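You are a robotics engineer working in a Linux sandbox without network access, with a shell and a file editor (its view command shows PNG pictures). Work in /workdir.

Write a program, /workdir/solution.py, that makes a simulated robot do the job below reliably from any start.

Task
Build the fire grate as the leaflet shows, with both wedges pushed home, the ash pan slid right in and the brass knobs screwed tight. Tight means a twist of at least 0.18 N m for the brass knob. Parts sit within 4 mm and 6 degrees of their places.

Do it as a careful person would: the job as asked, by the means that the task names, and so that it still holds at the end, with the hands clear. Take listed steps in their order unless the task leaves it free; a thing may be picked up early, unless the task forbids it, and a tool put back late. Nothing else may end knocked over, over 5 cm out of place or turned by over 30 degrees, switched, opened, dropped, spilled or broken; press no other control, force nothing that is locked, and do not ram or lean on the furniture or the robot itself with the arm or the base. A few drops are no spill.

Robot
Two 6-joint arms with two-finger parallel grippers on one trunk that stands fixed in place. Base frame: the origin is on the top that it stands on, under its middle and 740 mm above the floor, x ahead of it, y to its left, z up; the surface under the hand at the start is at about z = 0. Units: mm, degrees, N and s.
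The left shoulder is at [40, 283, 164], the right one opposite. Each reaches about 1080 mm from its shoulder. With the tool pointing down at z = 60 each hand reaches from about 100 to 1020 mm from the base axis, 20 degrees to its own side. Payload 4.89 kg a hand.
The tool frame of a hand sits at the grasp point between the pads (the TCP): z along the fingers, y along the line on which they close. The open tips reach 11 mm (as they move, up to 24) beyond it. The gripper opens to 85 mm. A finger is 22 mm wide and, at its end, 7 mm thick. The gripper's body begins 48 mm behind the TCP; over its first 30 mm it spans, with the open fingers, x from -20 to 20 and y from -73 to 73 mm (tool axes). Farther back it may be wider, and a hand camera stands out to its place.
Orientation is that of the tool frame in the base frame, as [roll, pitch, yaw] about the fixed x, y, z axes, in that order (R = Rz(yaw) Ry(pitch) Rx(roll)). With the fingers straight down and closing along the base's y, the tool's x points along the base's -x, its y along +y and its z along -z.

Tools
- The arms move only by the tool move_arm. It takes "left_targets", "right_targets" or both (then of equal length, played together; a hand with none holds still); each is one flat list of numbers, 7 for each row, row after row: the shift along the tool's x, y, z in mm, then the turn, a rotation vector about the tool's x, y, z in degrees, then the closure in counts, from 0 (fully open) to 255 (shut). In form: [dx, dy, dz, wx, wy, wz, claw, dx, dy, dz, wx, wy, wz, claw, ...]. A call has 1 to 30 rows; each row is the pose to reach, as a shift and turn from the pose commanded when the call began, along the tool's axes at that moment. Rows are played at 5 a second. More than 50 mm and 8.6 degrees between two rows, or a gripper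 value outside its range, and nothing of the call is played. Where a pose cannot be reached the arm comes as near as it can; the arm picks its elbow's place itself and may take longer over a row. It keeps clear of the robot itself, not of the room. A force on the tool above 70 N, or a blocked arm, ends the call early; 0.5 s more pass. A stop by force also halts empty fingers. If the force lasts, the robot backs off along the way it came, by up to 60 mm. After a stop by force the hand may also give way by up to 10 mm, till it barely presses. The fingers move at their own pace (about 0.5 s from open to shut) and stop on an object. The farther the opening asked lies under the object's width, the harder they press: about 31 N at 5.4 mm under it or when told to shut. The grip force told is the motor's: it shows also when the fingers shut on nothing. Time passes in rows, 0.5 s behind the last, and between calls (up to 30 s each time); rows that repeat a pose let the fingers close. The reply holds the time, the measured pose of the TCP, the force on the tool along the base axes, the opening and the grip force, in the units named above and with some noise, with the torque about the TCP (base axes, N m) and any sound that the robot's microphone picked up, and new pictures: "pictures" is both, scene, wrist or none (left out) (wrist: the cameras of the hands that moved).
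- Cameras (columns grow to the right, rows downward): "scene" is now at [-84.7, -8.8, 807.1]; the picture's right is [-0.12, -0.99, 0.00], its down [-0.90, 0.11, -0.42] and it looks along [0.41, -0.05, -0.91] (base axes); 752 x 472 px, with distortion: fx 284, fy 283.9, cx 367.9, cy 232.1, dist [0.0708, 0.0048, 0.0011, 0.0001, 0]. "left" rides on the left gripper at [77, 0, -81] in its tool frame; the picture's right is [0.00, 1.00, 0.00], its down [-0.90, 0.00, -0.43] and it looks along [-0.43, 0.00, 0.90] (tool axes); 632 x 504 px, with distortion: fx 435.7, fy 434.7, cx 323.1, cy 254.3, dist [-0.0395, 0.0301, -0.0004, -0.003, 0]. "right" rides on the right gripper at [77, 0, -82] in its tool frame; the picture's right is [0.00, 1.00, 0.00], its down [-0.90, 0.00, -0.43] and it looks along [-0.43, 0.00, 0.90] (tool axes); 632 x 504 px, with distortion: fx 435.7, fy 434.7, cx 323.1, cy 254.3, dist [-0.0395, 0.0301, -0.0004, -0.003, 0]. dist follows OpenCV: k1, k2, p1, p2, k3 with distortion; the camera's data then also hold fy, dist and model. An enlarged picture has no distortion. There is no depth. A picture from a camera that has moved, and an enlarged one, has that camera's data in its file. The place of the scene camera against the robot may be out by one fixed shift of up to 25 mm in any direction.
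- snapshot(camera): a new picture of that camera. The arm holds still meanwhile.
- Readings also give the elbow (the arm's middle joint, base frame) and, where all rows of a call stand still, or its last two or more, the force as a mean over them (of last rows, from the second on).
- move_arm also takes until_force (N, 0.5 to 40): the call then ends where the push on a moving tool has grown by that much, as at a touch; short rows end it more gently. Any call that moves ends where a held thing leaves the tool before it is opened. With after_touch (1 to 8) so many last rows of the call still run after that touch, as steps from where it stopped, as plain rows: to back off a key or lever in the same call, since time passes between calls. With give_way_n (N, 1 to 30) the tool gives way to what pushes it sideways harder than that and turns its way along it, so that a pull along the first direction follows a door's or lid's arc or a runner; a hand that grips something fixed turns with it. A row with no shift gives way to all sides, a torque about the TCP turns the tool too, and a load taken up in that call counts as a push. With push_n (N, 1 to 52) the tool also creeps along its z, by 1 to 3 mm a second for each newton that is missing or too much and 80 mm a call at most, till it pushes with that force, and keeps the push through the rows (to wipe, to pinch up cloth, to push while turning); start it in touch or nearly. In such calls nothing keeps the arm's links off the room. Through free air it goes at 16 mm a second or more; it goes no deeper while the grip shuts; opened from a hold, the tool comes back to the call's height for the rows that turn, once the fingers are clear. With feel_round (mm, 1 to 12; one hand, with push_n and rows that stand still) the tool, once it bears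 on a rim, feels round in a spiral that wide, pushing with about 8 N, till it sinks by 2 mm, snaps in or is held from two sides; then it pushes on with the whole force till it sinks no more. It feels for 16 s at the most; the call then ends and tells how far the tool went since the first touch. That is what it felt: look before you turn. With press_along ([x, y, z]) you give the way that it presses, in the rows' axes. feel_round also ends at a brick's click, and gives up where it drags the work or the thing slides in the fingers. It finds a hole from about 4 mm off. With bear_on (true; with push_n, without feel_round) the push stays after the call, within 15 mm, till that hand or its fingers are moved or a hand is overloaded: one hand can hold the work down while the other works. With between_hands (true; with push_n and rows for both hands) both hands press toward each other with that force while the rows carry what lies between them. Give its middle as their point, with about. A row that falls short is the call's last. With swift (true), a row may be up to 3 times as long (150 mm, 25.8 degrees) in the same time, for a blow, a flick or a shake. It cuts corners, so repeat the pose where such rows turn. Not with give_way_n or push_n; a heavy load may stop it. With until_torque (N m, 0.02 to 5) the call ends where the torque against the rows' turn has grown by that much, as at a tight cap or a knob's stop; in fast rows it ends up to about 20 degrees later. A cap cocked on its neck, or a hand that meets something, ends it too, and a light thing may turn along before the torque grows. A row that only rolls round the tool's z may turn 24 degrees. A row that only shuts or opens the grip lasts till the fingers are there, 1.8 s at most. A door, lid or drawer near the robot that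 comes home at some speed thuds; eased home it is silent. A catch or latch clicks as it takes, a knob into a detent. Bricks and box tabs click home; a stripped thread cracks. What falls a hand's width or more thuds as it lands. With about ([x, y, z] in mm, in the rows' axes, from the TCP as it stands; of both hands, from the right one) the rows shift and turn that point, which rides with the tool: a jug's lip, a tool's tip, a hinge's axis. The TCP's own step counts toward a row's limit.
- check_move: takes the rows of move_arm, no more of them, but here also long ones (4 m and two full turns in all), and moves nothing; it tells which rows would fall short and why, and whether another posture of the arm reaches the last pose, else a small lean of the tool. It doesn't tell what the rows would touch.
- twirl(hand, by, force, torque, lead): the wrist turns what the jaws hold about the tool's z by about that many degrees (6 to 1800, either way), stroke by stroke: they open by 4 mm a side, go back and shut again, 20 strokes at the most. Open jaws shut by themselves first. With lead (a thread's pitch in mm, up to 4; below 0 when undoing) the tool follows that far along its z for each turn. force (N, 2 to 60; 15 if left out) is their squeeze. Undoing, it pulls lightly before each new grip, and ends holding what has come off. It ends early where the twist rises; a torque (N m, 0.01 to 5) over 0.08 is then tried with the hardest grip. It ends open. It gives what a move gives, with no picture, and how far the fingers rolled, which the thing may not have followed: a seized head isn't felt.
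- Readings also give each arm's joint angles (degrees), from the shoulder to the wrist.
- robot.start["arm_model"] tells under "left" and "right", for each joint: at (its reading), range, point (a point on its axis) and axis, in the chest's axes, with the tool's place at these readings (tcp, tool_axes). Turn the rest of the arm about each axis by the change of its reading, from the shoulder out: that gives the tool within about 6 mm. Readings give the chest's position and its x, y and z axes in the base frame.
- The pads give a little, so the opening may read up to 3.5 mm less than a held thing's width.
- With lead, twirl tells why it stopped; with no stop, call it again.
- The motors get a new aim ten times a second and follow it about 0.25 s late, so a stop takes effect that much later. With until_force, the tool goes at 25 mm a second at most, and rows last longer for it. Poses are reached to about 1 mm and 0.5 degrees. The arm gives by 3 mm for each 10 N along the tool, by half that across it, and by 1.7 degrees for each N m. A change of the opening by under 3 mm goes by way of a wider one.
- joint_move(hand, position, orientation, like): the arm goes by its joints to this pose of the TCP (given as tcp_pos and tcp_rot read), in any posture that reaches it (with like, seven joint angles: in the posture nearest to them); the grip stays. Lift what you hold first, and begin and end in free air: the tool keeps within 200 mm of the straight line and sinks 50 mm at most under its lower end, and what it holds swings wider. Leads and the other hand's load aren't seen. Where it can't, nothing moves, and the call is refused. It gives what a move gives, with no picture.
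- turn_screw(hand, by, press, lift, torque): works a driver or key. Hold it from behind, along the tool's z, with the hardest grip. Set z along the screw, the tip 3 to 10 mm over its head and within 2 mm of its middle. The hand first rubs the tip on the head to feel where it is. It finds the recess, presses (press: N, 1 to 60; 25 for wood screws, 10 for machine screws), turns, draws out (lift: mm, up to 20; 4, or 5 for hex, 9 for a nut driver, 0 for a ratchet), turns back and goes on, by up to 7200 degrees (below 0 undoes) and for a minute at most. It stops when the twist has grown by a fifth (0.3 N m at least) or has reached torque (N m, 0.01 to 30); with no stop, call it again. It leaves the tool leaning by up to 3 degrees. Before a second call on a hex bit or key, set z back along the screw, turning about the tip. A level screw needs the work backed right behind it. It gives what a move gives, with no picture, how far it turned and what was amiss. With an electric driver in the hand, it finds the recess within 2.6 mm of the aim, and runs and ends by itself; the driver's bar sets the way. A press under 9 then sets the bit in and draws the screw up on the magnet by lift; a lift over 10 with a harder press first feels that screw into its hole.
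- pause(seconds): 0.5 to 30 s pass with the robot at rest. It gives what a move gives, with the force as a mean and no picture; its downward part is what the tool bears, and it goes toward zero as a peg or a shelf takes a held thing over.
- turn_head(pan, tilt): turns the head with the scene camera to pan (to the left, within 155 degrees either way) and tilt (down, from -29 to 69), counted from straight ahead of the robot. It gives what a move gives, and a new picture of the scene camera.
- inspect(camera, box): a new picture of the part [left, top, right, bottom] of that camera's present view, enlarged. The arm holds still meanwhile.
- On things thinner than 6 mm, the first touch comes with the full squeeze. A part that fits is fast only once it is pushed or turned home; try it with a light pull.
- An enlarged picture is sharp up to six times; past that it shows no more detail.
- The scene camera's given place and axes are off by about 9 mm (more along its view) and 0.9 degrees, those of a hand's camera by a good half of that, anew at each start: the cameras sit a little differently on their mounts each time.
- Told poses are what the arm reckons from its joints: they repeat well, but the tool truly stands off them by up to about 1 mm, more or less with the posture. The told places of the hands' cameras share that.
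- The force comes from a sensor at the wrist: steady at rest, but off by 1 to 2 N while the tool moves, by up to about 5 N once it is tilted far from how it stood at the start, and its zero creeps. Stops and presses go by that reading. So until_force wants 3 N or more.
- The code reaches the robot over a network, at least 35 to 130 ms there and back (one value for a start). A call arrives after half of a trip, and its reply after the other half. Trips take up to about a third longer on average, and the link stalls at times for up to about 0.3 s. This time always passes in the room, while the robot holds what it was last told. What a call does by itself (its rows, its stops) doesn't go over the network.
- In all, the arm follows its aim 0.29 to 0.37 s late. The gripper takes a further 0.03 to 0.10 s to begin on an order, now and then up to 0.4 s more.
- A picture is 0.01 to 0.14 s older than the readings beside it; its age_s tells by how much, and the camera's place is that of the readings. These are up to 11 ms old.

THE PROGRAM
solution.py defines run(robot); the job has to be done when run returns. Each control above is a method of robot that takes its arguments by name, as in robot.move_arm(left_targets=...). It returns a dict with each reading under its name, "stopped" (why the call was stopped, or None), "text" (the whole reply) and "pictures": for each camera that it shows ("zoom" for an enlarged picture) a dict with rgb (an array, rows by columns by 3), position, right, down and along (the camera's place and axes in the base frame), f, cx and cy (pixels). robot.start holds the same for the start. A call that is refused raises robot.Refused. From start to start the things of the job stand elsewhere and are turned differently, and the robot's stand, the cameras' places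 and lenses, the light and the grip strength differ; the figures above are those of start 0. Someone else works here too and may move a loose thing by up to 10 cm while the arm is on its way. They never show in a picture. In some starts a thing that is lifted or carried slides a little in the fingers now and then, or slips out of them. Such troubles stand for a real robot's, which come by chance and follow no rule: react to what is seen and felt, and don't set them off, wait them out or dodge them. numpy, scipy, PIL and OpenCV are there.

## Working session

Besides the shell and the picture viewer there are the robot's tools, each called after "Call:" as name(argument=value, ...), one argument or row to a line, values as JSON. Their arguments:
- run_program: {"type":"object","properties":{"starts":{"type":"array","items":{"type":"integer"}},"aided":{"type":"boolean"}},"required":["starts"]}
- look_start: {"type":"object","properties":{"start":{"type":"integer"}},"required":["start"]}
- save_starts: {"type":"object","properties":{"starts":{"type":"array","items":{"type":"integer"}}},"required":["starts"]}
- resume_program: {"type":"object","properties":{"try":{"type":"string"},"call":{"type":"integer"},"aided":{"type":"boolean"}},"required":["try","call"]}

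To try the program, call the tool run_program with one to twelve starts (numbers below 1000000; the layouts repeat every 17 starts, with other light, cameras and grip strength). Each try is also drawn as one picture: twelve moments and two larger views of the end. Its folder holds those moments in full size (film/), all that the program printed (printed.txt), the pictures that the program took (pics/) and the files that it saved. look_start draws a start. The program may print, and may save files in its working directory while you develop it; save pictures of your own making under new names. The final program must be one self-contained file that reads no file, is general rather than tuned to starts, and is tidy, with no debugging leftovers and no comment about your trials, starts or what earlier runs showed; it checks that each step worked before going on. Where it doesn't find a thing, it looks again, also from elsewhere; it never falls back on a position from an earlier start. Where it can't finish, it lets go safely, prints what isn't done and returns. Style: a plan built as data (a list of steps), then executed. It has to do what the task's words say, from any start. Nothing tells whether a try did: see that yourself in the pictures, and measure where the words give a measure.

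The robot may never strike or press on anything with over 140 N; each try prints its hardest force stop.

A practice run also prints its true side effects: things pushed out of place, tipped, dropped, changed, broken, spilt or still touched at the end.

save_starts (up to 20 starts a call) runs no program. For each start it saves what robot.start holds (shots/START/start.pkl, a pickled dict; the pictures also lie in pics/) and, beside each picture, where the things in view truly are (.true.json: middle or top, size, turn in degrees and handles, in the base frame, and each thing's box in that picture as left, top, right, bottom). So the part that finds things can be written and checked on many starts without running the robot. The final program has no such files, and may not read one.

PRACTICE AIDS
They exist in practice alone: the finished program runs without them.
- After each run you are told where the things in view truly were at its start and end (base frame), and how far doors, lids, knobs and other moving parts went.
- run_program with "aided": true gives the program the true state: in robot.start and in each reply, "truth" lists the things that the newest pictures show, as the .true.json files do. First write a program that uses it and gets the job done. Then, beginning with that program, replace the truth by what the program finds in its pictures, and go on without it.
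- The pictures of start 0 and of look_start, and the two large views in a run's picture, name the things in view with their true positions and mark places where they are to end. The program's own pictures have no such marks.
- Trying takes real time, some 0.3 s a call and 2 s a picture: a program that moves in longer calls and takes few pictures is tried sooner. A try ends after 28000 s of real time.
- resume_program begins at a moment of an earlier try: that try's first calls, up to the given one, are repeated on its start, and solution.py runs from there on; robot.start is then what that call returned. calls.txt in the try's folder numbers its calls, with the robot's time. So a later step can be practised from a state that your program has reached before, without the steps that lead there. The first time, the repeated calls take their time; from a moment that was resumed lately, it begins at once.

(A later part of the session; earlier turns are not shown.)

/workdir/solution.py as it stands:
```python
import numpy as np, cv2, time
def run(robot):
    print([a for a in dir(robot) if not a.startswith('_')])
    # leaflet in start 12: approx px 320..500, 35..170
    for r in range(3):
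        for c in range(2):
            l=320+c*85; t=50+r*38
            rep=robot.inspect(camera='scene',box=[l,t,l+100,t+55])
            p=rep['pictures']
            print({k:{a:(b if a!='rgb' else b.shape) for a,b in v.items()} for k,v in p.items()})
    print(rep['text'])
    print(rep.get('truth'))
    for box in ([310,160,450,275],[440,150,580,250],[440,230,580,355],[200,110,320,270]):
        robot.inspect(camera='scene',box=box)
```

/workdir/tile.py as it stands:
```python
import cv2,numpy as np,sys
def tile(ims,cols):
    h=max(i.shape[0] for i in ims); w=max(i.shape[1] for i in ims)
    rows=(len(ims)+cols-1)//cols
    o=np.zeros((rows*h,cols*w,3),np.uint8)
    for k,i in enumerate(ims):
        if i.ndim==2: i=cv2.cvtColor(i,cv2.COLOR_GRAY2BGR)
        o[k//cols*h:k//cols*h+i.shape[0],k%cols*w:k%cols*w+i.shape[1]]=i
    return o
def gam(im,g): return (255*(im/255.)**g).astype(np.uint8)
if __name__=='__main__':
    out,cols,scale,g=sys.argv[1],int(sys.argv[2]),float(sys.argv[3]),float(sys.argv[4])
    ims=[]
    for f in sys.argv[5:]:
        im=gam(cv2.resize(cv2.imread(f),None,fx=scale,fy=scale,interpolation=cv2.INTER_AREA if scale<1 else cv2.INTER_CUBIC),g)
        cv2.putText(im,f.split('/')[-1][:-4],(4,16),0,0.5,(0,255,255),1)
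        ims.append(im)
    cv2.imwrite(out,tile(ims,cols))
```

View /workdir/v/a.png

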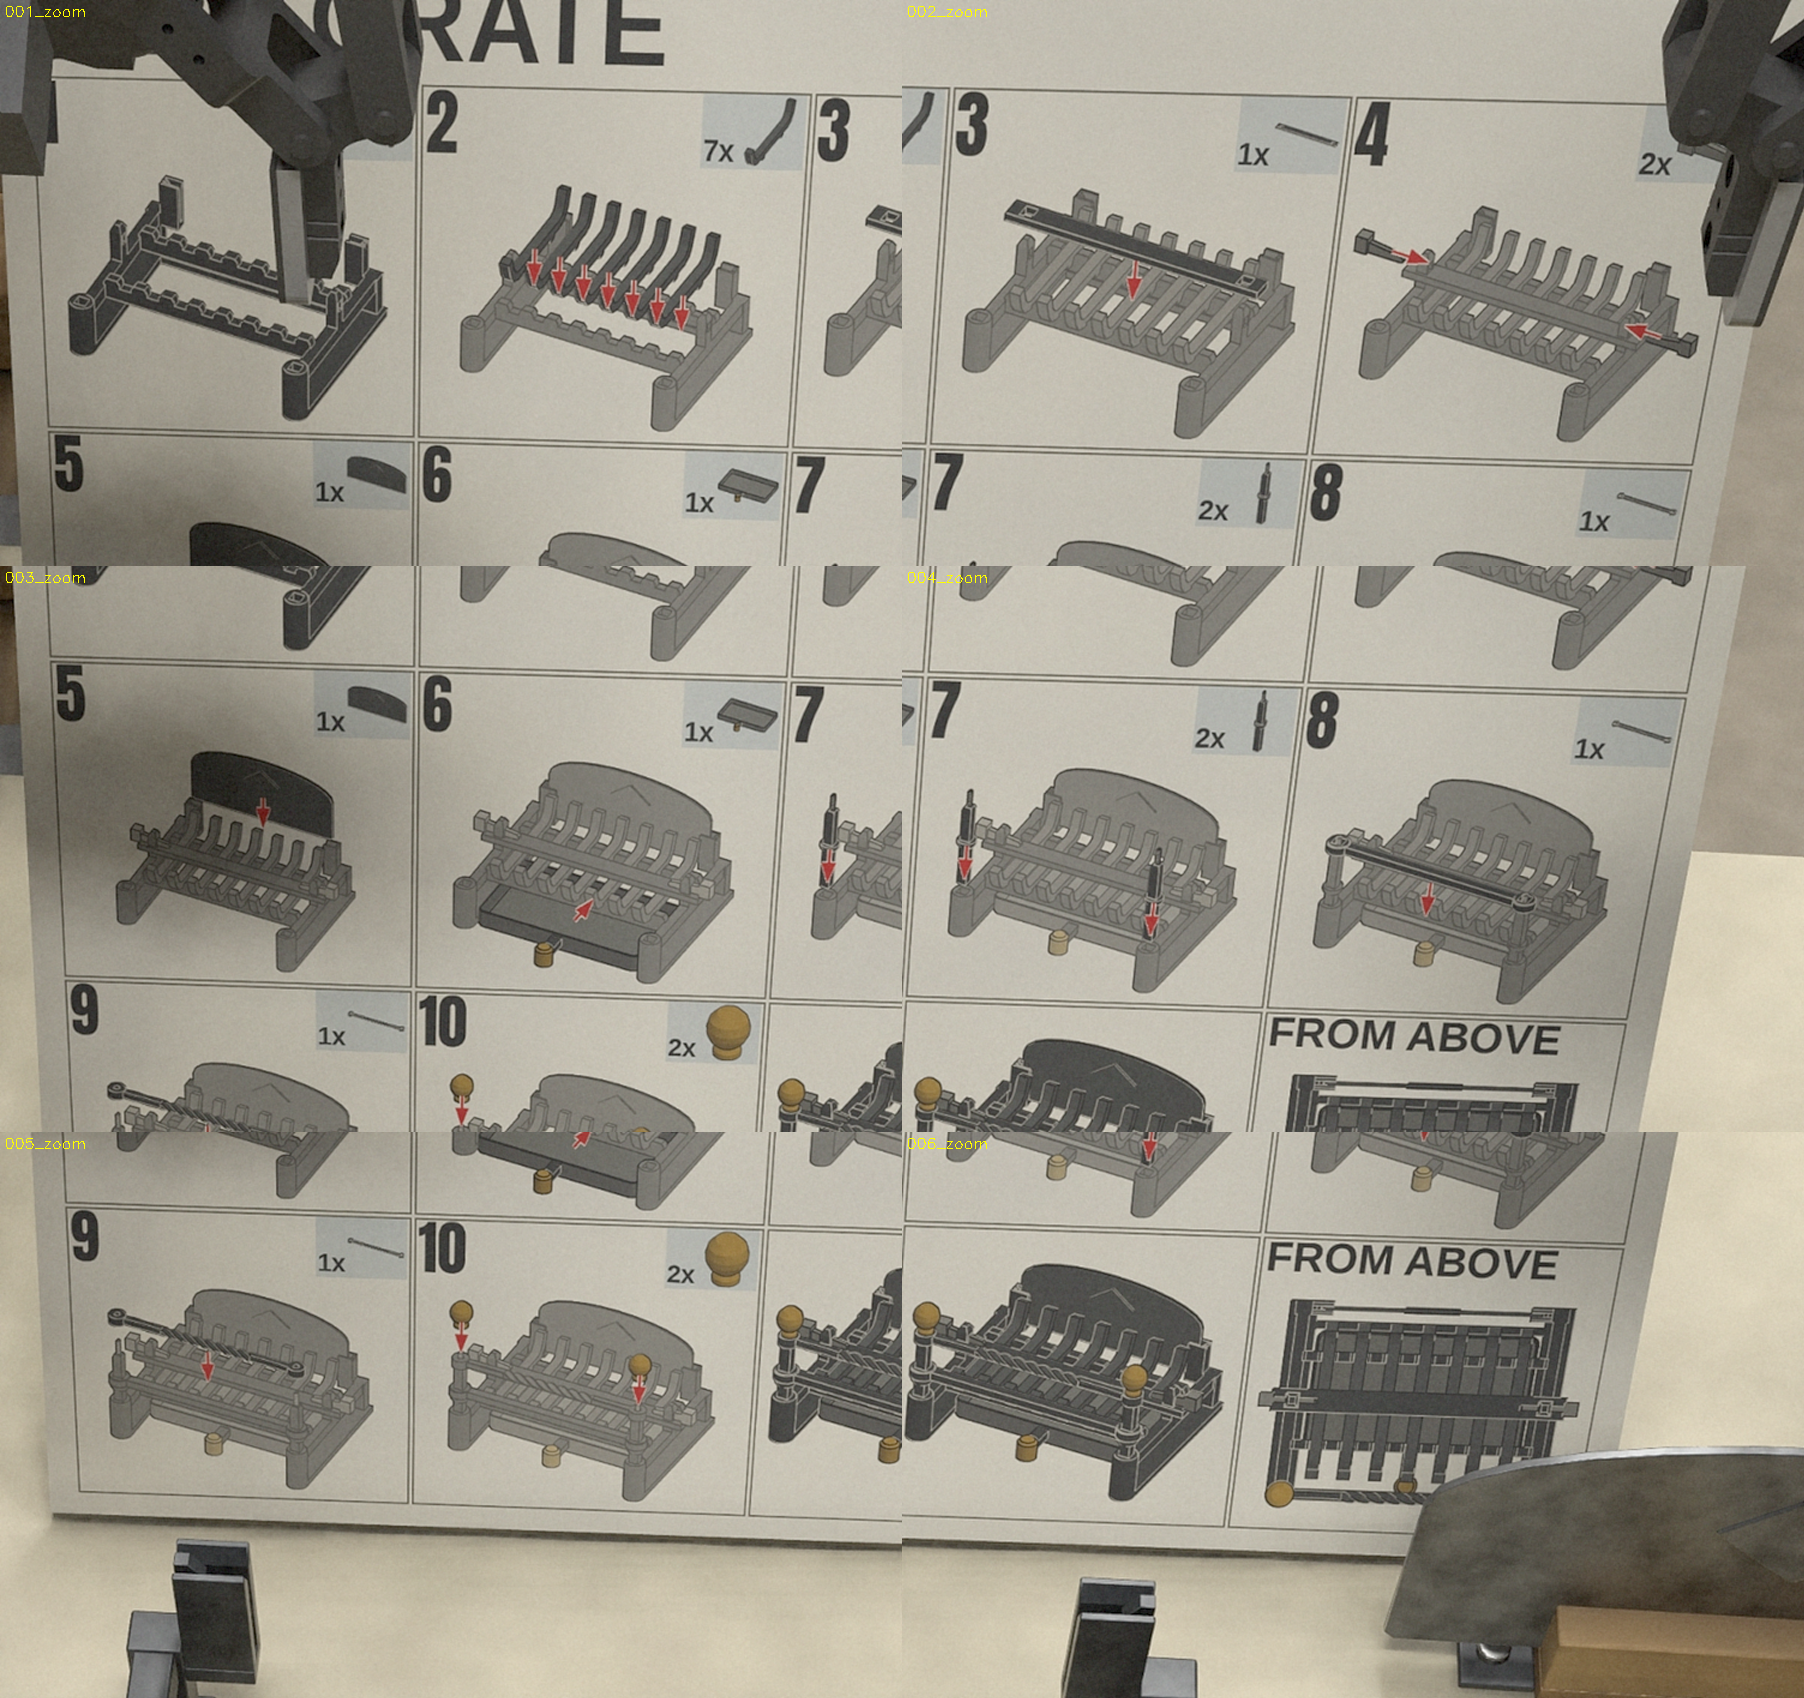

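View /workdir/v/b.png

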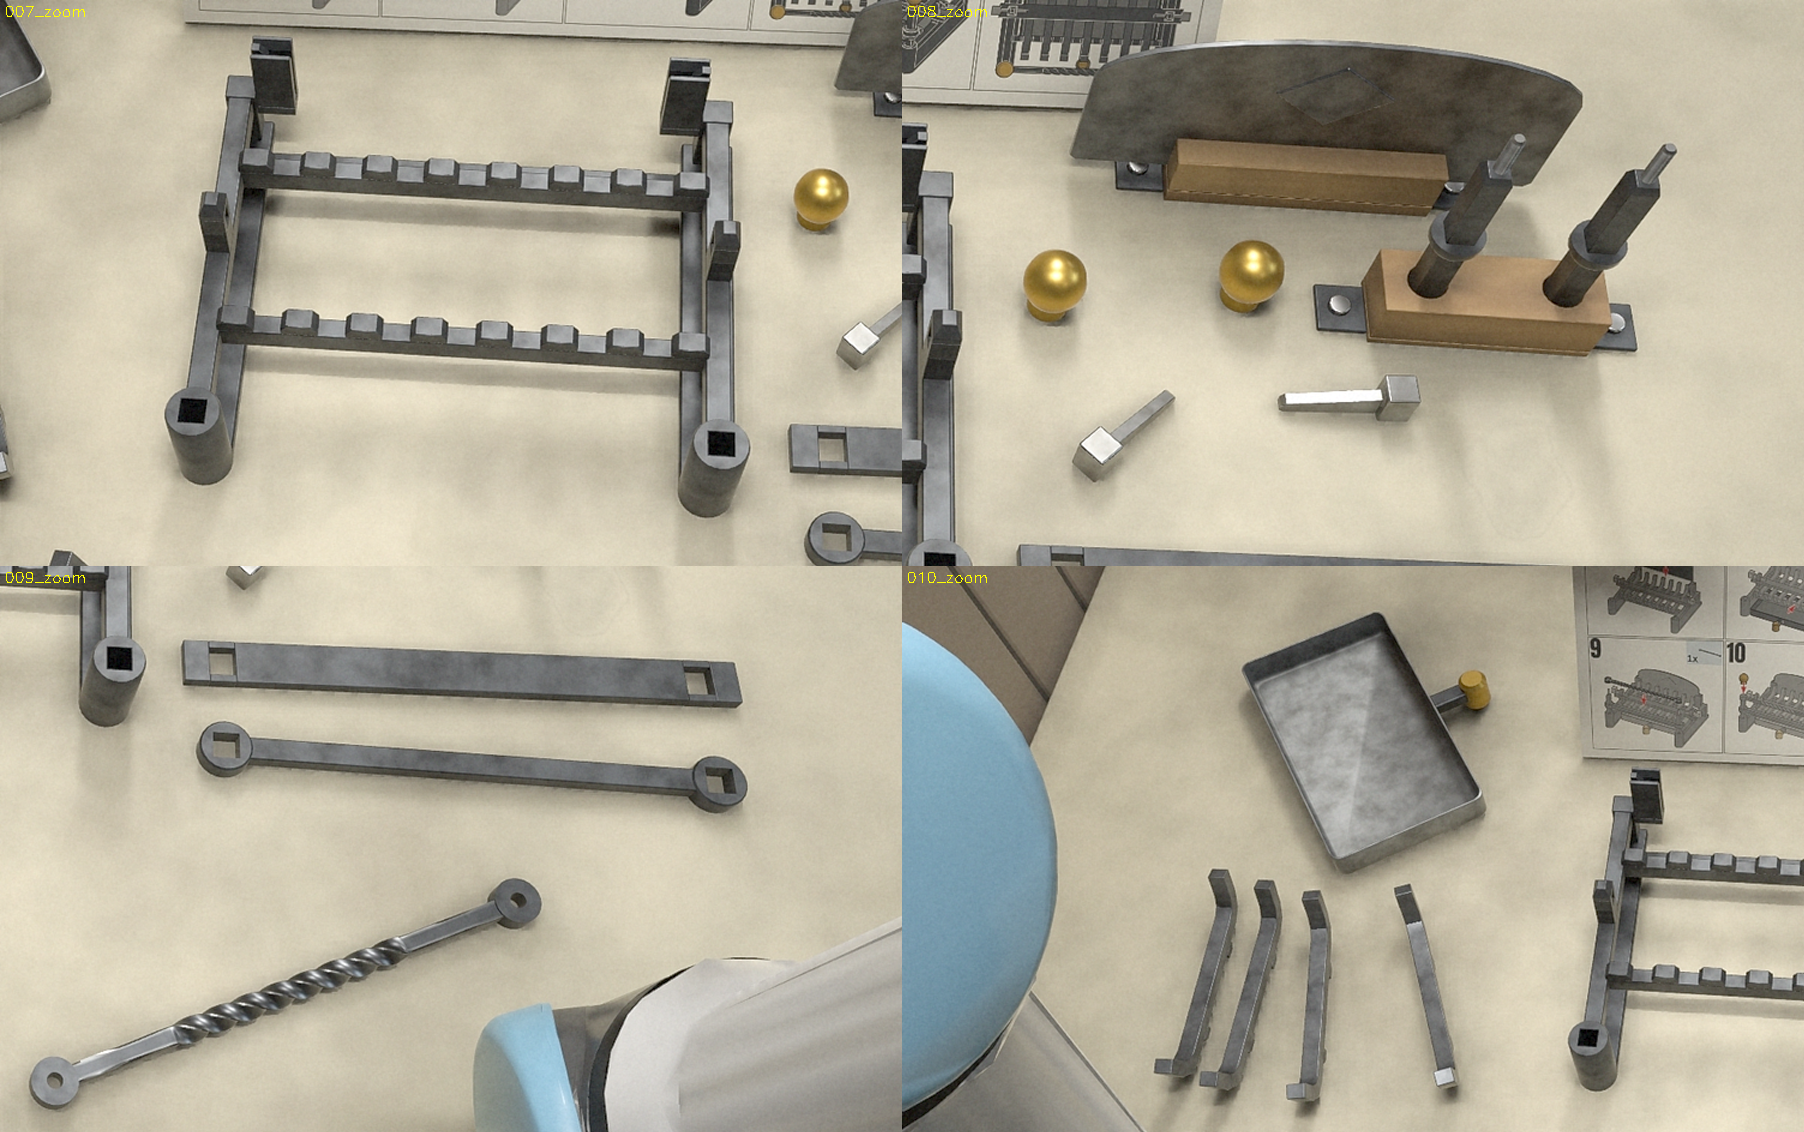

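View /workdir/runs/002_start12/film.png

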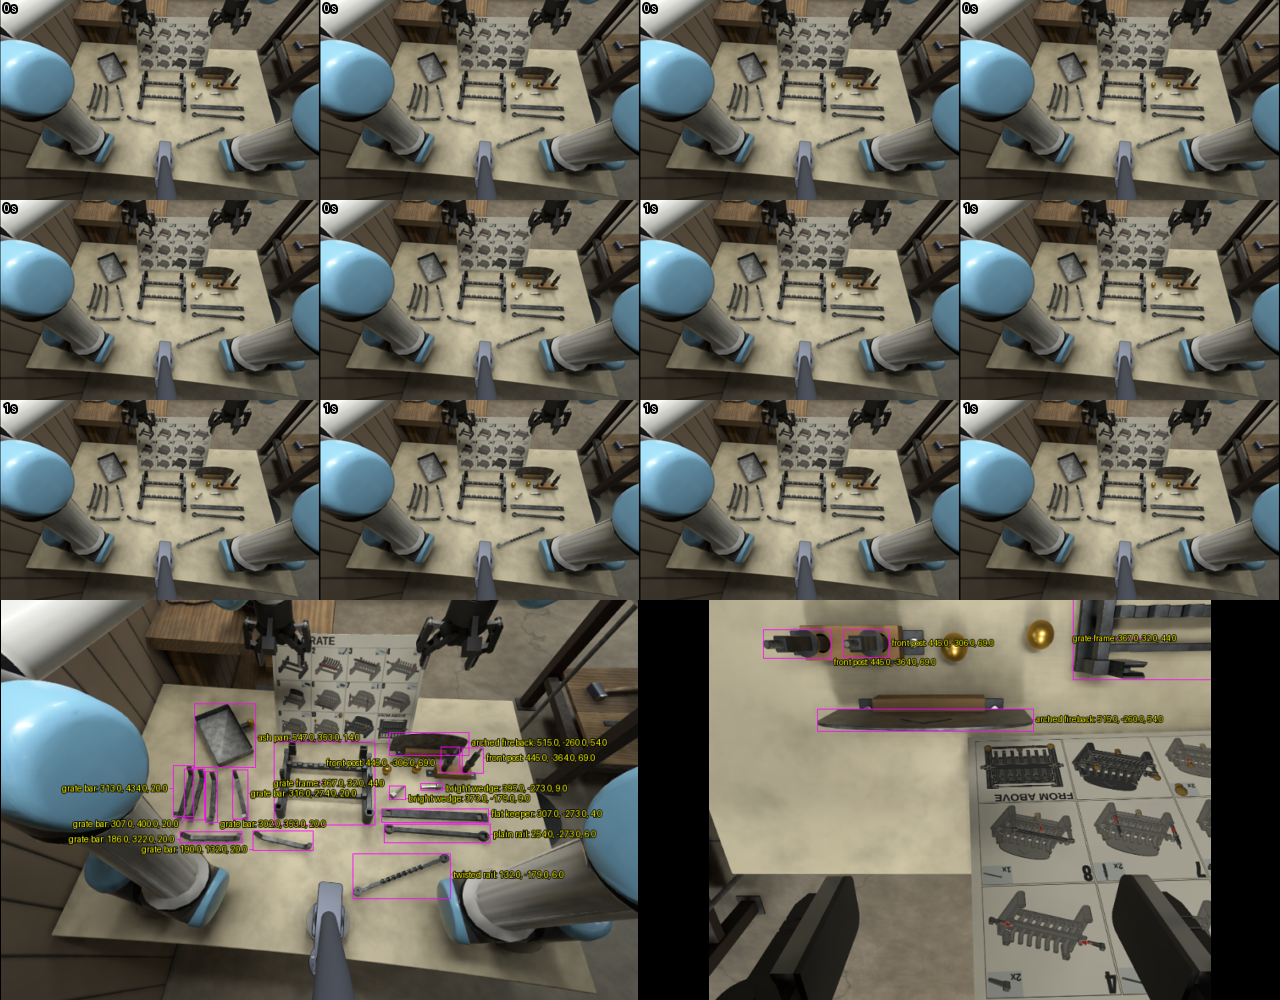

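```bash
cd /workdir; python3 -c "
import pickle,numpy as np
for s in range(17):
    d=pickle.load(open(f'shots/{s}/start.pkl','rb'))
    m=d['arm_model'];p=d['pictures']
    print(s,m['left']['point'][0],m['right']['point'][0],d['chest position'],d['head pan, tilt'],p['scene']['position'],p['scene']['f'],p['scene']['rgb'].shape[:2],p['left']['f'],p['right']['f'],p['left']['rgb'].shape[:2],d['left_tcp_pos'],d['right_tcp_pos'])
"
```

```text
0 [60.0, 420.0, 0.0] [60.0, -420.0, 0.0] [0.1, -0.0, 164.0] [-6.7, 65.4] [-84.7  -8.8 807.1] 284.0 (472, 752) 435.7 435.7 (504, 632) [621.4, 201.6, 314.7] [547.7, -277.4, 329.1]
1 [60.0, 420.0, 0.0] [60.0, -420.0, 0.0] [0.0, -0.0, 164.0] [-0.1, 64.4] [-8.230e+01 -2.000e-01  8.085e+02] 359.3 (472, 752) 435.7 435.7 (504, 632) [526.9, 194.9, 291.1] [533.2, -174.6, 312.9]
2 [60.0, 420.0, 0.0] [60.0, -420.0, 0.0] [-0.0, 0.0, 164.0] [9.9, 63.6] [-82.   13.6 809.6] 344.1 (472, 752) 435.7 435.7 (504, 632) [571.5, 216.8, 344.5] [653.6, -281.6, 272.6]
3 [60.0, 420.0, 0.0] [60.0, -420.0, 0.0] [-0.0, 0.2, 163.8] [-6.9, 65.4] [-84.7  -9.2 807.2] 358.2 (472, 752) 435.7 435.7 (504, 632) [536.8, 162.2, 339.1] [557.6, -286.9, 331.8]
4 [60.0, 420.0, 0.0] [60.0, -420.0, 0.0] [-0.0, -0.1, 163.8] [1.0, 63.8] [-81.2   1.4 809.4] 297.0 (472, 752) 435.7 435.7 (504, 632) [552.4, 95.7, 304.4] [653.3, -282.6, 272.0]
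5 [60.0, 420.0, 0.0] [60.0, -420.0, 0.0] [-0.1, -0.2, 164.0] [5.3, 61.8] [-77.9   7.6 812.2] 297.4 (472, 752) 435.7 435.7 (504, 632) [613.6, 179.0, 263.0] [513.0, -281.5, 272.0]
6 [60.0, 420.0, 0.0] [60.0, -420.0, 0.0] [0.0, 0.0, 164.0] [12.6, 67.7] [-90.   15.6 804.3] 328.3 (472, 752) 435.7 435.7 (504, 632) [510.5, 390.8, 340.4] [653.1, -282.6, 271.3]
7 [60.0, 420.0, 0.0] [60.0, -420.0, 0.0] [0.1, -0.2, 163.9] [-1.3, 64.2] [-81.9  -1.8 808.7] 305.0 (472, 752) 435.7 435.7 (504, 632) [632.6, 191.7, 291.6] [652.8, -282.7, 272.2]
8 [60.0, 420.0, 0.0] [60.0, -420.0, 0.0] [0.0, -0.1, 164.1] [6.0, 60.3] [-75.4   8.9 814.4] 282.6 (472, 752) 435.7 435.7 (504, 632) [615.3, 292.6, 316.9] [545.5, -131.5, 278.9]
9 [60.0, 420.0, 0.0] [60.0, -420.0, 0.0] [-0.1, -0.0, 163.9] [11.1, 63.5] [-82.2  15.3 809.8] 387.7 (472, 752) 435.7 435.7 (504, 632) [534.7, 353.0, 331.9] [615.8, -197.1, 299.0]
10 [60.0, 420.0, 0.0] [60.0, -420.0, 0.0] [0.1, 0.0, 164.1] [11.2, 61.4] [-78.4  16.1 812.8] 285.8 (472, 752) 435.7 435.7 (504, 632) [512.6, 227.6, 337.8] [519.4, -214.0, 345.2]
11 [60.0, 420.0, 0.0] [60.0, -420.0, 0.0] [0.0, 0.0, 164.2] [-7.8, 63.1] [-80.5 -10.9 810.4] 304.5 (472, 752) 435.7 435.7 (504, 632) [474.5, 22.6, 293.1] [545.4, -485.9, 316.1]
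12 [60.0, 420.0, 0.0] [60.0, -420.0, 0.0] [-0.0, 0.1, 164.2] [5.5, 63.1] [-80.3   7.7 810.4] 370.4 (472, 752) 435.7 435.7 (504, 632) [539.3, 155.3, 301.6] [518.5, -214.6, 327.1]
13 [60.0, 420.0, 0.0] [60.0, -420.0, 0.0] [-0.1, -0.1, 163.8] [8.1, 63.2] [-80.9  11.3 810.2] 383.8 (472, 752) 435.7 435.7 (504, 632) [542.5, 378.9, 270.8] [533.3, -174.2, 349.4]
14 [60.0, 420.0, 0.0] [60.0, -420.0, 0.0] [-0.2, -0.1, 164.0] [11.1, 61.1] [-78.   16.2 813.2] 323.7 (472, 752) 435.7 435.7 (504, 632) [513.6, 225.7, 346.2] [562.2, -247.2, 263.2]
15 [60.0, 420.0, 0.0] [60.0, -420.0, 0.0] [-0.1, -0.0, 164.0] [5.2, 65.1] [-83.9   6.9 807.5] 284.1 (472, 752) 435.7 435.7 (504, 632) [555.5, 271.8, 328.2] [535.9, -165.9, 338.2]
16 [60.0, 420.0, 0.0] [60.0, -420.0, 0.0] [-0.1, 0.1, 163.9] [1.3, 65.2] [-83.6   1.8 807.5] 309.2 (472, 752) 435.7 435.7 (504, 632) [490.0, 273.1, 351.5] [587.0, -235.4, 317.2]
```

```bash
cd /workdir; mkdir -p src; cat > src/a_geom.py <<'E'
import math
from collections import namedtuple

import cv2
import numpy as np
from scipy.optimize import least_squares
from scipy.spatial import ConvexHull, cKDTree
from scipy.spatial.transform import Rotation

# ---------------------------------------------------------------------------
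# Poses (4 x 4 matrices, mm) and arm kinematics (degrees)
# ---------------------------------------------------------------------------

X, Y, Z = np.eye(3)
HANDS = ("left", "right")


def pose(p=(0, 0, 0), R=None):
    T = np.eye(4)
    T[:3, 3] = p
    if R is not None:
        T[:3, :3] = R
    return T


def shift(x=0.0, y=0.0, z=0.0):
    return pose((x, y, z))


def turn(axis, degrees):
    return pose(R=cv2.Rodrigues(np.asarray(axis, float) * math.radians(degrees))[0])


def flat(x, y, yaw, z=0.0):
    return shift(x, y, z) @ turn(Z, yaw)


def inv(T):
    return pose(-T[:3, :3].T @ T[:3, 3], T[:3, :3].T)


def carry(T, points):
    return np.asarray(points, float) @ T[:3, :3].T + T[:3, 3]


def twist(v):
    """The pose for a shift (mm) and a rotation vector (degrees)."""
    return pose(v[:3], cv2.Rodrigues(np.radians(np.asarray(v[3:6], float)))[0])


def untwist(T):
    return np.r_[T[:3, 3], Rotation.from_matrix(T[:3, :3]).as_rotvec(degrees=True)]


def gap(A, B):
    """Distance and angle between two poses."""
    v = untwist(inv(A) @ B)
    return np.linalg.norm(v[:3]), np.linalg.norm(v[3:])


def unit(v):
    return np.asarray(v, float) / np.linalg.norm(v)


def wrap(a):
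    return (a + 180.0) % 360.0 - 180.0


def heading(v):
    return math.degrees(math.atan2(v[1], v[0]))


DOWN = pose(R=np.diag([-1.0, 1.0, -1.0]))
MIRROR = np.diag([1.0, -1.0, 1.0, 1.0])
JOINT_LOW = np.array([-170.0, -95.0, 2.0, -66.0, -170.0, -175.0])
JOINT_HIGH = np.array([170.0, 112.0, 164.0, 273.0, 170.0, 175.0])
UPPER_ARM, FOREARM, WRIST_SIDE, WRIST_AHEAD, WRIST_TO_TCP = 425.0, 392.0, 134.0, 100.0, 242.0


class Kinematics:
    """Elbow-up kinematics of one arm; the left arm is the right one mirrored."""

    def __init__(self, hand, root):
        self.root = np.asarray(root, float)
        self.mirror = MIRROR if hand == "left" else np.eye(4)

    def polar(self, T):
        """A tool pose as swing, reach, height, pitch, fifth and sixth joint; None if too near."""
        L = self.mirror @ pose(-self.root) @ T @ self.mirror
        wrist = L[:3, 3] - WRIST_TO_TCP * L[:3, 2]
        square = wrist[0] ** 2 + wrist[1] ** 2 - WRIST_SIDE ** 2
        if square < 1.0:
            return None
        reach = math.sqrt(square)
        swing = wrap(heading(wrist) - heading((reach, WRIST_SIDE)))
        L = turn(Z, -swing) @ L
        z = L[:3, 2]
        pitch = heading((-z[2], -z[0]))
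        fifth = 90.0 - math.degrees(math.asin(np.clip(z[1], -1, 1)))
        rest = turn(X, fifth - 90.0) @ turn(Y, -pitch) @ L
        return np.array([swing, reach, wrist[2], pitch, fifth, -heading(-rest[:3, 0])])

    def from_polar(self, c):
        swing, reach, height, pitch, fifth, sixth = c
        L = (turn(Z, swing) @ shift(reach, WRIST_SIDE, height) @ turn(Y, pitch) @ turn(X, 90.0 - fifth)
             @ turn(Z, -sixth) @ DOWN @ shift(z=WRIST_TO_TCP))
        return pose(self.root) @ self.mirror @ L @ self.mirror

    def joints(self, T, margin=2.0):
        """The joint angles for a tool pose, or None if it is out of reach."""
        c = self.polar(T)
        if c is None:
            return None
        swing, reach, height, pitch, fifth, sixth = c
        a = reach - WRIST_AHEAD * math.cos(math.radians(pitch))
        b = height + WRIST_AHEAD * math.sin(math.radians(pitch))
        cosine = (a * a + b * b - UPPER_ARM ** 2 - FOREARM ** 2) / (2 * UPPER_ARM * FOREARM)
        if abs(cosine) > 1:
            return None
        elbow = math.acos(cosine)
        shoulder = heading((b, a)) - heading((UPPER_ARM + FOREARM * cosine, FOREARM * math.sin(elbow)))
        elbow = math.degrees(elbow)
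        q = np.array([swing, shoulder, elbow, shoulder + elbow - pitch, fifth, sixth])
        return q if np.all(q > JOINT_LOW + margin) and np.all(q < JOINT_HIGH - margin) else None
E
cat > t.py <<'E'
import pickle
exec(open('src/a_geom.py').read())
for s in (0,3,6,11):
    d=pickle.load(open(f'shots/{s}/start.pkl','rb'))
    for h in HANDS:
        k=Kinematics(h,np.array(d['arm_model'][h]['point'][0])+[0,0,164])
        T=pose(d[h+'_tcp_pos'],Rotation.from_euler('xyz',d[h+'_tcp_rot'],degrees=True).as_matrix())
        p=d['pictures'][h]; C=pose(p['position'],np.c_[p['right'],p['down'],p['along']])
        print(k.joints(T).round(1),d[h+'_joint angles'],np.abs(k.from_polar(k.polar(T))-T).max().round(6), untwist(inv(T)@C).round(2), p['dist'],p['cx'])
T=flat(400,0,30,100)@turn(X,20)@turn(Y,30)@DOWN
print(np.abs(k.from_polar(k.polar(T))-T).max())
E
python3 t.py
cat > src/x_explore_base.py <<'E'

class Ex:
    def __init__(s,robot):
        s.r=robot; s.rep=dict(robot.start)
        s.k={h:Kinematics(h,(60,420*(1 if h=='left' else -1),164)) for h in HANDS}
        s.claw={h:0 for h in HANDS}
        a=math.radians(25.4)
        s.mount=pose((77,0,-81),np.c_[[0,1,0],[-math.cos(a),0,-math.sin(a)],[-math.sin(a),0,math.cos(a)]])
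        s.log=[]
    def tcp(s,h):
        return pose(s.rep[h+'_tcp_pos'],Rotation.from_euler('xyz',s.rep[h+'_tcp_rot'],degrees=True).as_matrix())
    def play(s,h,poses,**kw):
        for i in range(0,len(poses),30):
            T0=inv(s.tcp(h)); rows=[]
            for T in poses[i:i+30]: rows+= [float(v) for v in untwist(T0@T)]+[s.claw[h]]
            r=s.r.move_arm(**{h+'_targets':rows},**kw); s.rep.update(r)
            if r['stopped']: print('STOP',r['stopped']); return r
        return r
    def go(s,h,T,lift=0):
        k=s.k[h]; a=k.polar(s.tcp(h)); b=k.polar(T)
        n=1
        while True:
            ps=[k.from_polar(a+(b-a)*t+np.array([0,0,lift*math.sin(math.pi*t),0,0,0])) for t in np.linspace(0,1,n+1)]
            g=np.array([gap(p,q) for p,q in zip(ps,ps[1:])])
            if g[:,0].max()<44 and g[:,1].max()<6.5: break
            n+=1
        ps=ps[1:]+[T,T]
        for i in range(0,len(ps),20): r=s.play(h,ps[i:i+20])
        e=gap(s.tcp(h),T)
        if e[0]>1.5: print('off',e,r['text'][:300])
        return r
    def view(s,h,target,az,el,dist,flip=None):
        al=-np.array([math.cos(math.radians(az))*math.cos(math.radians(el)),math.sin(math.radians(az))*math.cos(math.radians(el)),math.sin(math.radians(el))])
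        right=np.array([math.sin(math.radians(az)),-math.cos(math.radians(az)),0])
        if flip: right=-right
        C=pose(np.array(target)-dist*al,np.c_[right,np.cross(al,right),al])
        return C@inv(s.mount)
    def shot(s,h,box=None,tag=''):
        r=s.r.snapshot(camera=h) if box is None else s.r.inspect(camera=h,box=[int(b) for b in box])
        p=list(r['pictures'].values())[0]
        s.log.append(dict(cam=h,tag=tag,zoom=box is not None,tcp=s.tcp(h) if h!='scene' else None,pic=p))
        return r
    def zoom(s,h,k,tag='',c=(323,254)):
        return s.shot(h,[c[0]-316/k,c[1]-252/k,c[0]+316/k,c[1]+252/k],tag)
    def save(s):
        import pickle; pickle.dump(s.log,open('log.pkl','wb'))
E
cat > src/x1.py <<'E'

def run(robot):
    import os,time
    print(os.getcwd(), os.path.exists('/workdir/src'))
    e=Ex(robot)
    t0=time.time()
    r=e.go('left',flat(450,560,0,330)@DOWN); print(r['text'],time.time()-t0)
    def look(h,tg,az,el,d,zs,tag,snap=True):
        T=e.view(h,tg,az,el,d); q=e.k[h].joints(T)
        if q is None: print('unreach',tag,az,el); return
        print(tag,az,el,T[:3,3].round(),q.round(),round(time.time()-t0))
        e.go(h,T,lift=50)
        if snap: r=e.shot(h,None,tag)
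        for z in zs: e.zoom(h,z,tag)
    F=(367,32,45)
    for az,el in ((180,65),(180,88),(270,65),(90,70),(225,50),(180,35)):
        look('right',F,az,el,380,[1.4],'frame')
    for tg,views in (((375,-92,70),((270,25),(180,25),(225,40),(270,89),(100,40))),((462,-75,65),((270,30),(180,30),(120,45),(180,89),(330,55))),((275,-92,50),((180,89),(270,30),(120,35))),((325,-50,50),((180,30),(180,89),(100,35)))):
        for az,el in views: look('right',tg,az,el,290,[3.5],'detail')
    for tg,views,z in (((395,-273,9),((180,30),(180,89),(100,35)),6),((445,-306,70),((180,22),(180,89),(130,40)),2.4),((515,-260,54),((150,40),(180,89),(20,60)),1.8),((307,-150,4),((180,89),(180,40)),4),((254,-151,4),((180,89),),6),((80,-68,6),((300,80),),5)):
        for az,el in views: look('right',tg,az,el,310,[z],'part')
    print(e.shot('right')['text'])
    e.go('right',flat(450,-560,0,330)@DOWN,lift=80)
    for tg,views,z in (((190,132,20),((352,45),(352,89),(82,40)),2.3),((316,274,20),((292,35),),2.3),((547,353,14),((180,89),(214,35),(300,45),(124,50)),1.5),(F,((90,65),(180,65),(90,35)),1.2)):
        for az,el in views: look('left',tg,az,el,320,[z],'part')
    e.save()
E
cat src/a_geom.py src/x_explore_base.py src/x1.py > solution.py
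```

```text
[ 8.4 13.  80.1 93.1 90.   8.4] [8.4, 13.0, 0.0, 80.1, 93.1, 90.0, 8.4] 0.0 [ 77.2    0.1  -80.5  -19.93 -19.98  88.36] [-0.0395  0.0301 -0.0004 -0.003   0.    ] 323.1
[ 1.1 -0.2 92.8 92.6 90.1  1.1] [1.1, -0.2, 0.0, 92.8, 92.6, 90.1, 1.0] 0.0 [ 75.2    0.66 -80.6  -19.91 -19.94  88.39] [-0.0395  0.0301 -0.0004 -0.003   0.    ] 323.1
[14.1  4.5 86.5 91.  90.  14.1] [14.1, 4.5, 0.0, 86.5, 91.0, 90.0, 14.1] 0.0 [ 77.     0.3  -80.8  -20.   -20.06  88.4 ] [-0.0395  0.0301 -0.0004 -0.003   0.    ] 323.1
[-0.1  0.6 91.6 92.5 90.  -0.1] [-0.2, 0.6, 0.0, 91.6, 92.4, 90.0, -0.2] 0.0 [ 75.22   0.3  -80.66 -19.96 -20.    88.42] [-0.0395  0.0301 -0.0004 -0.003   0.    ] 323.1
[-13.6  -8.3  98.6  90.4  90.  -13.6] [-13.6, -8.3, 0.0, 98.6, 90.4, 89.9, -13.6] 0.0 [ 77.06  -0.1  -80.83 -19.94 -20.01  88.34] [-0.0395  0.0301 -0.0004 -0.003   0.    ] 323.1
[ 0.3 14.6 84.5 99.  90.   0.3] [0.4, 14.6, 0.0, 84.4, 99.0, 90.0, 0.4] 0.0 [ 76.14   1.8  -80.67 -19.95 -20.05  88.35] [-0.0395  0.0301 -0.0004 -0.003   0.    ] 323.1
[30.3  9.4 87.7 97.1 90.  30.3] [30.3, 9.4, 0.0, 87.7, 97.1, 90.0, 30.3] 0.0 [ 76.7   -0.2  -80.6  -20.   -19.97  88.39] [-0.0395  0.0301 -0.0004 -0.003   0.    ] 323.1
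[-23.6  -2.7  97.2  94.6  90.1 -23.7] [-23.6, -2.7, 0.0, 97.2, 94.6, 90.1, -23.6] 0.0 [ 79.56   1.1  -80.04 -19.94 -19.95  88.47] [-0.0395  0.0301 -0.0004 -0.003   0.    ] 323.1
1.1368683772161603e-13
```

Call:
run_program(
  starts=[12],
  aided=true,
)

```text
start 12: the program ran to its end; ended at 236 s after 154 calls; force stops 0; side effects: none; picture: runs/003_start12/film.png
truly, at the start (base frame, mm): grate frame middle [367.0, 32.0, 44.0], turned -89.0 degrees; grate bar middle [313.0, 434.0, 20.0], turned -178.0 degrees; grate bar middle [307.0, 400.0, 20.0], turned 1.0 degrees; grate bar middle [190.0, 132.0, 20.0], turned 82.0 degrees; grate bar middle [186.0, 322.0, 20.0], turned 94.0 degrees; grate bar middle [302.0, 353.0, 20.0], turned 10.0 degrees; grate bar middle [316.0, 274.0, 20.0], turned 22.0 degrees; flat keeper middle [307.0, -273.0, 4.0], turned -88.0 degrees; bright wedge middle [373.0, -179.0, 9.0], turned 136.0 degrees; front post middle [445.0, -306.0, 69.0], turned -90.0 degrees; bright wedge middle [395.0, -273.0, 9.0], turned -87.0 degrees; front post middle [445.0, -364.0, 69.0], turned -90.0 degrees; plain rail middle [254.0, -273.0, 6.0], turned -90.0 degrees; twisted rail middle [132.0, -179.0, 6.0], turned -65.0 degrees; arched fireback middle [515.0, -260.0, 54.0], turned -90.0 degrees; ash pan middle [547.0, 353.0, 14.0], turned 34.0 degrees
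truly, at the end (base frame, mm): grate frame middle [367.0, 32.0, 44.0], turned -89.0 degrees; grate bar middle [313.0, 434.0, 20.0], turned -178.0 degrees; grate bar middle [235.0, 543.0, 20.0], turned -160.0 degrees; grate bar middle [307.0, 400.0, 20.0], turned 1.0 degrees; grate bar middle [190.0, 132.0, 20.0], turned 82.0 degrees; grate bar middle [186.0, 322.0, 20.0], turned 94.0 degrees; grate bar middle [302.0, 353.0, 20.0], turned 10.0 degrees; grate bar middle [316.0, 274.0, 20.0], turned 22.0 degrees; flat keeper middle [307.0, -273.0, 4.0], turned -88.0 degrees; bright wedge middle [373.0, -179.0, 9.0], turned 136.0 degrees; front post middle [445.0, -306.0, 69.0], turned -90.0 degrees; bright wedge middle [395.0, -273.0, 9.0], turned -87.0 degrees; front post middle [445.0, -364.0, 69.0], turned -90.0 degrees; plain rail middle [254.0, -273.0, 6.0], turned -90.0 degrees; twisted rail middle [132.0, -179.0, 6.0], turned -65.0 degrees; arched fireback middle [515.0, -260.0, 54.0], turned -90.0 degrees
rt 130 40 [ 359. -204.  228.] [ 31. -16. 126. 114. 114.  80.] 179
part 150 40 [ 399. -193.  212.] [ 27. -14. 129. 130. 110.  54.] 185
part 180 89 [ 546. -260.  258.] [ 3. 15. 82. 73. 89.  2.] 189
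part 20 60 [ 582. -235.  248.] [  6.  10.  92.  98.  91. 166.] 194
part 180 89 [ 338. -150.  208.] [ 19.  -3. 111.  85.  82.  17.] 203
part 180 40 [ 173. -150.  162.] [ 58. -30. 146. 130. 111.  55.] 213
part 180 89 [ 285. -151.  208.] [ 21.  -9. 116.  84.  81.  19.] 219
part 300 80 [ 81. -69. 213.] [ 72. -12. 119.  97. 101. -47.] 224
taken
part 352 45 [315. 114. 196.] [  26.   -3.  113.   91.   84. -163.] 240
part 352 89 [159. 136. 234.] [  60.  -35.  137.  118.  109. -130.] 250
STOP stopped in row 9 (left hand): the arm was blocked (forearm on something outside); the commanded pose is now the measured one
off (np.float64(33.60582586327557), np.float64(8.423830540780472)) time: 187.6
left_tcp_pos: [184.1, 115.2, 242.4]
left_tcp_rot: [-175.9, -16.9, -9.3]
left_contact_force: [0.6, 0.5, -0.1]
left_wrist_torque: [-0.05, 0.07, -0.02]
left_opening: 85.2
left_finger_force: 0.0
left_joint angles: [55.3, -27.6, 0.0, 129.8, 111.1, 104.9, -134.7]
left_elbow: [-58.0, 578.0, 541
part 82 40 [210. 272. 184.] [ -35.  -62.  142.   62.   72. -136.] 255
off (np.float64(41.420890563324484), np.float64(28.47504531843373)) time: 191.2
left_tcp_pos: [201.5, 272.5, 224.7]
left_tcp_rot: [-179.0, 13.7, 56.0]
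left_contact_force: [-0.5, 0.3, 0.1]
left_wrist_torque: [-0.05, -0.07, 0.01]
left_opening: 85.2
left_finger_force: 0.0
left_joint angles: [-11.0, -51.5, 0.0, 134.2, 72.2, 81.0, -135.9]
left_elbow: [-265.2, 350.1, 428.
part 292 35 [374. 130. 171.] [ 34.  10. 104.  89. 106. 149.] 261
part 180 89 [578. 353. 228.] [-6. 18. 83. 77. 93. -6.] 275
part 214 35 [418. 266. 165.] [ 17. -13. 140. 147. 113.  47.] 284
part 300 45 [610. 243. 190.] [ 11.  21.  86.  95. 105. 132.] 289
part 124 50 [485. 445. 200.] [-31. -12. 124. 113.  75. -86.] 296
part 90 65 [367.  91. 253.] [ 30.  -7. 110. 103.  90. -60.] 306
part 180 65 [308.  32. 253.] [ 40.  -5. 109. 103.  90.  40.] 311
part 90 35 [367. 187. 196.] [ -4. -23. 135. 109.  60. -95.] 317
off (np.float64(1.9119137711727787), np.float64(0.22360677504513088)) time: 236.0
left_tcp_pos: [367.7, 186.5, 194.5]
left_tcp_rot: [-180.0, 29.7, 89.8]
left_contact_force: [-0.4, 0.4, 0.6]
left_mean force: [-0.42, 0.68, 0.44]
left_wrist_torque: [-0.02, -0.06, 0.02]
left_opening: 85.2
left_finger_force: 0.1
left_joint angles: [-3.9, -22.6, 0.0, 134.7, 109.8, 60.4, -94
```

```bash
cd /workdir; R=runs/003_start12; ls $R; head -c 3200 $R/printed.txt; ls $R/pics/*.png | wc -l; Z=($(ls $R/pics/*zoom.png)); echo ${#Z[@]}; python3 tile.py v/a.png 3 1 0.6 ${Z[@]:0:6}; python3 tile.py v/b.png 3 1 0.6 ${Z[@]:6:9}
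```

```text
calls.txt
film
film.png
log.pkl
pics
printed.txt
solution.py
/workdir/runs/003_start12 True
STOP stopped in row 13 (left hand): the arm was blocked (forearm on something outside); the commanded pose is now the measured one
off (np.float64(37.198924715641894), np.float64(0.3466114604182702)) time: 4.0
left_tcp_pos: [466.2, 526.6, 327.6]
left_tcp_rot: [-179.8, 0.2, 179.8]
left_contact_force: [-0.1, 0.3, 0.2]
left_wrist_torque: [-0.04, 0.0, 0.01]
left_opening: 85.2
left_finger_force: 0.0
left_joint angles: [-33.5, -12.9, 0.0, 104.2, 91.4, 89.7, -33.7]
left_elbow: [-14.7, 362.0, 577.8]
rig
time: 4.0
left_tcp_pos: [466.2, 526.6, 327.6]
left_tcp_rot: [-179.8, 0.2, 179.8]
left_contact_force: [-0.1, 0.3, 0.2]
left_wrist_torque: [-0.04, 0.0, 0.01]
left_opening: 85.2
left_finger_force: 0.0
left_joint angles: [-33.5, -12.9, 0.0, 104.2, 91.4, 89.7, -33.7]
left_elbow: [-14.7, 362.0, 577.8]
right_tcp_pos: [518.5, -214.7, 327.1]
right_tcp_rot: [-179.9, 0.0, 180.0]
right_contact_force: [-0.2, 0.6, 0.4]
right_wrist_torque: [-0.09, -0.03, -0.01]
right_opening: 85.2
right_finger_force: 0.0
right_joint angles: [8.7, -1.0, 0.0, 93.9, 92.9, 90.1, 8.7]
right_elbow: [52.1, -413.9, 589.1]
left joints allow a turn about the tool's z of: [140.0, -200.0]
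the left forearm leant on something, up to 34 N
chest position: [-0.0, 0.1, 164.2]
chest axes: [[1.0, 0.0, 0.0], [0.0, 1.0, 0.0], [0.0, 0.0, 1.0]]
head pan, tilt: [5.5, 63.1]
stops so far: 1
stopped in row 13 (left hand): the arm was blocked (forearm on something outside); the commanded pose is now the measured one 3.687619924545288
frame 180 65 [283.  32. 308.] [48. -0. 96. 95. 90. 48.] 4
frame 180 88 [392.  32. 320.] [34. 17. 73. 70. 77. 32.] 9
frame 270 65 [367. -52. 308.] [ 34.  -4.  99.  95.  90. -56.] 13
frame 90 70 [367.  93. 314.] [ 45.  10.  85.  99.  86. 135.] 19
frame 225 50 [261. -74. 277.] [ 39. -23. 123. 115.  89.  -5.] 30
frame 180 35 [163.  32. 231.] [ 75.  -3. 118. 123. 118.  73.] 39
detail 270 25 [ 375. -244.  179.] [ -21.  -23.  137.   98.   54. -117.] 44
detail 180 25 [223. -92. 179.] [ 64. -14. 142. 148. 125.  58.] 53
detail 225 40 [ 291. -176.  215.] [ 13. -42. 144. 123.  77. -30.] 63
detail 270 89 [375. -60. 254.] [ 42.   8.  94.  85. 108. -46.] 69
detail 100 40 [354.  25. 215.] [ 50.  17.  89.  89. 109. 133.] 75
detail 270 30 [ 462. -217.  187.] [ -10.   -8.  126.  112.   56. -102.] 85
detail 180 30 [320. -75. 187.] [ 49.  -8. 136. 152. 115.  43.] 95
detail 120 45 [409.  16. 220.] [ 46.  14.  93. 102. 109. 106.] 104
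detail 180 89 [494. -75. 249.] [21. 19. 79. 75. 82. 19.] 109
detail 330 55 [ 529. -113.  236.] [  16.   11.   93.   97.   83. -134.] 114
detail 180 89 [307. -92. 234.] [ 27.  -2. 106.  82.  79.  25.] 124
detail 270 30 [ 275. -234.  172.] [ -25.  -47.  145.   82.   59. -119.] 132
detail 120 35 [210.  21. 184.] [ 67.  11. 102.  95. 113. 130.] 138
detail 180 30 [183. -50. 172.] [ 71.  -9. 136. 139. 122.  67.] 149
detail 180 89 [357. -50. 234.] [29.  7. 97. 82. 79. 27.] 153
detail 100 35 [302.  79. 184.] [ 58.  24.  83.  84. 109. 142.] 158
unreach part 180 30
part 180 89 [ 426. -273.  213.] [  2.   1. 106.  83.  89.   1.] 163
part 100 35 [ 369. -128.  154.] [ 39.   6. 114. 104. 116. 123.] 169
unreach part 180 22
part 180 89 [ 476. -306.  274.] [-2.92
44
```

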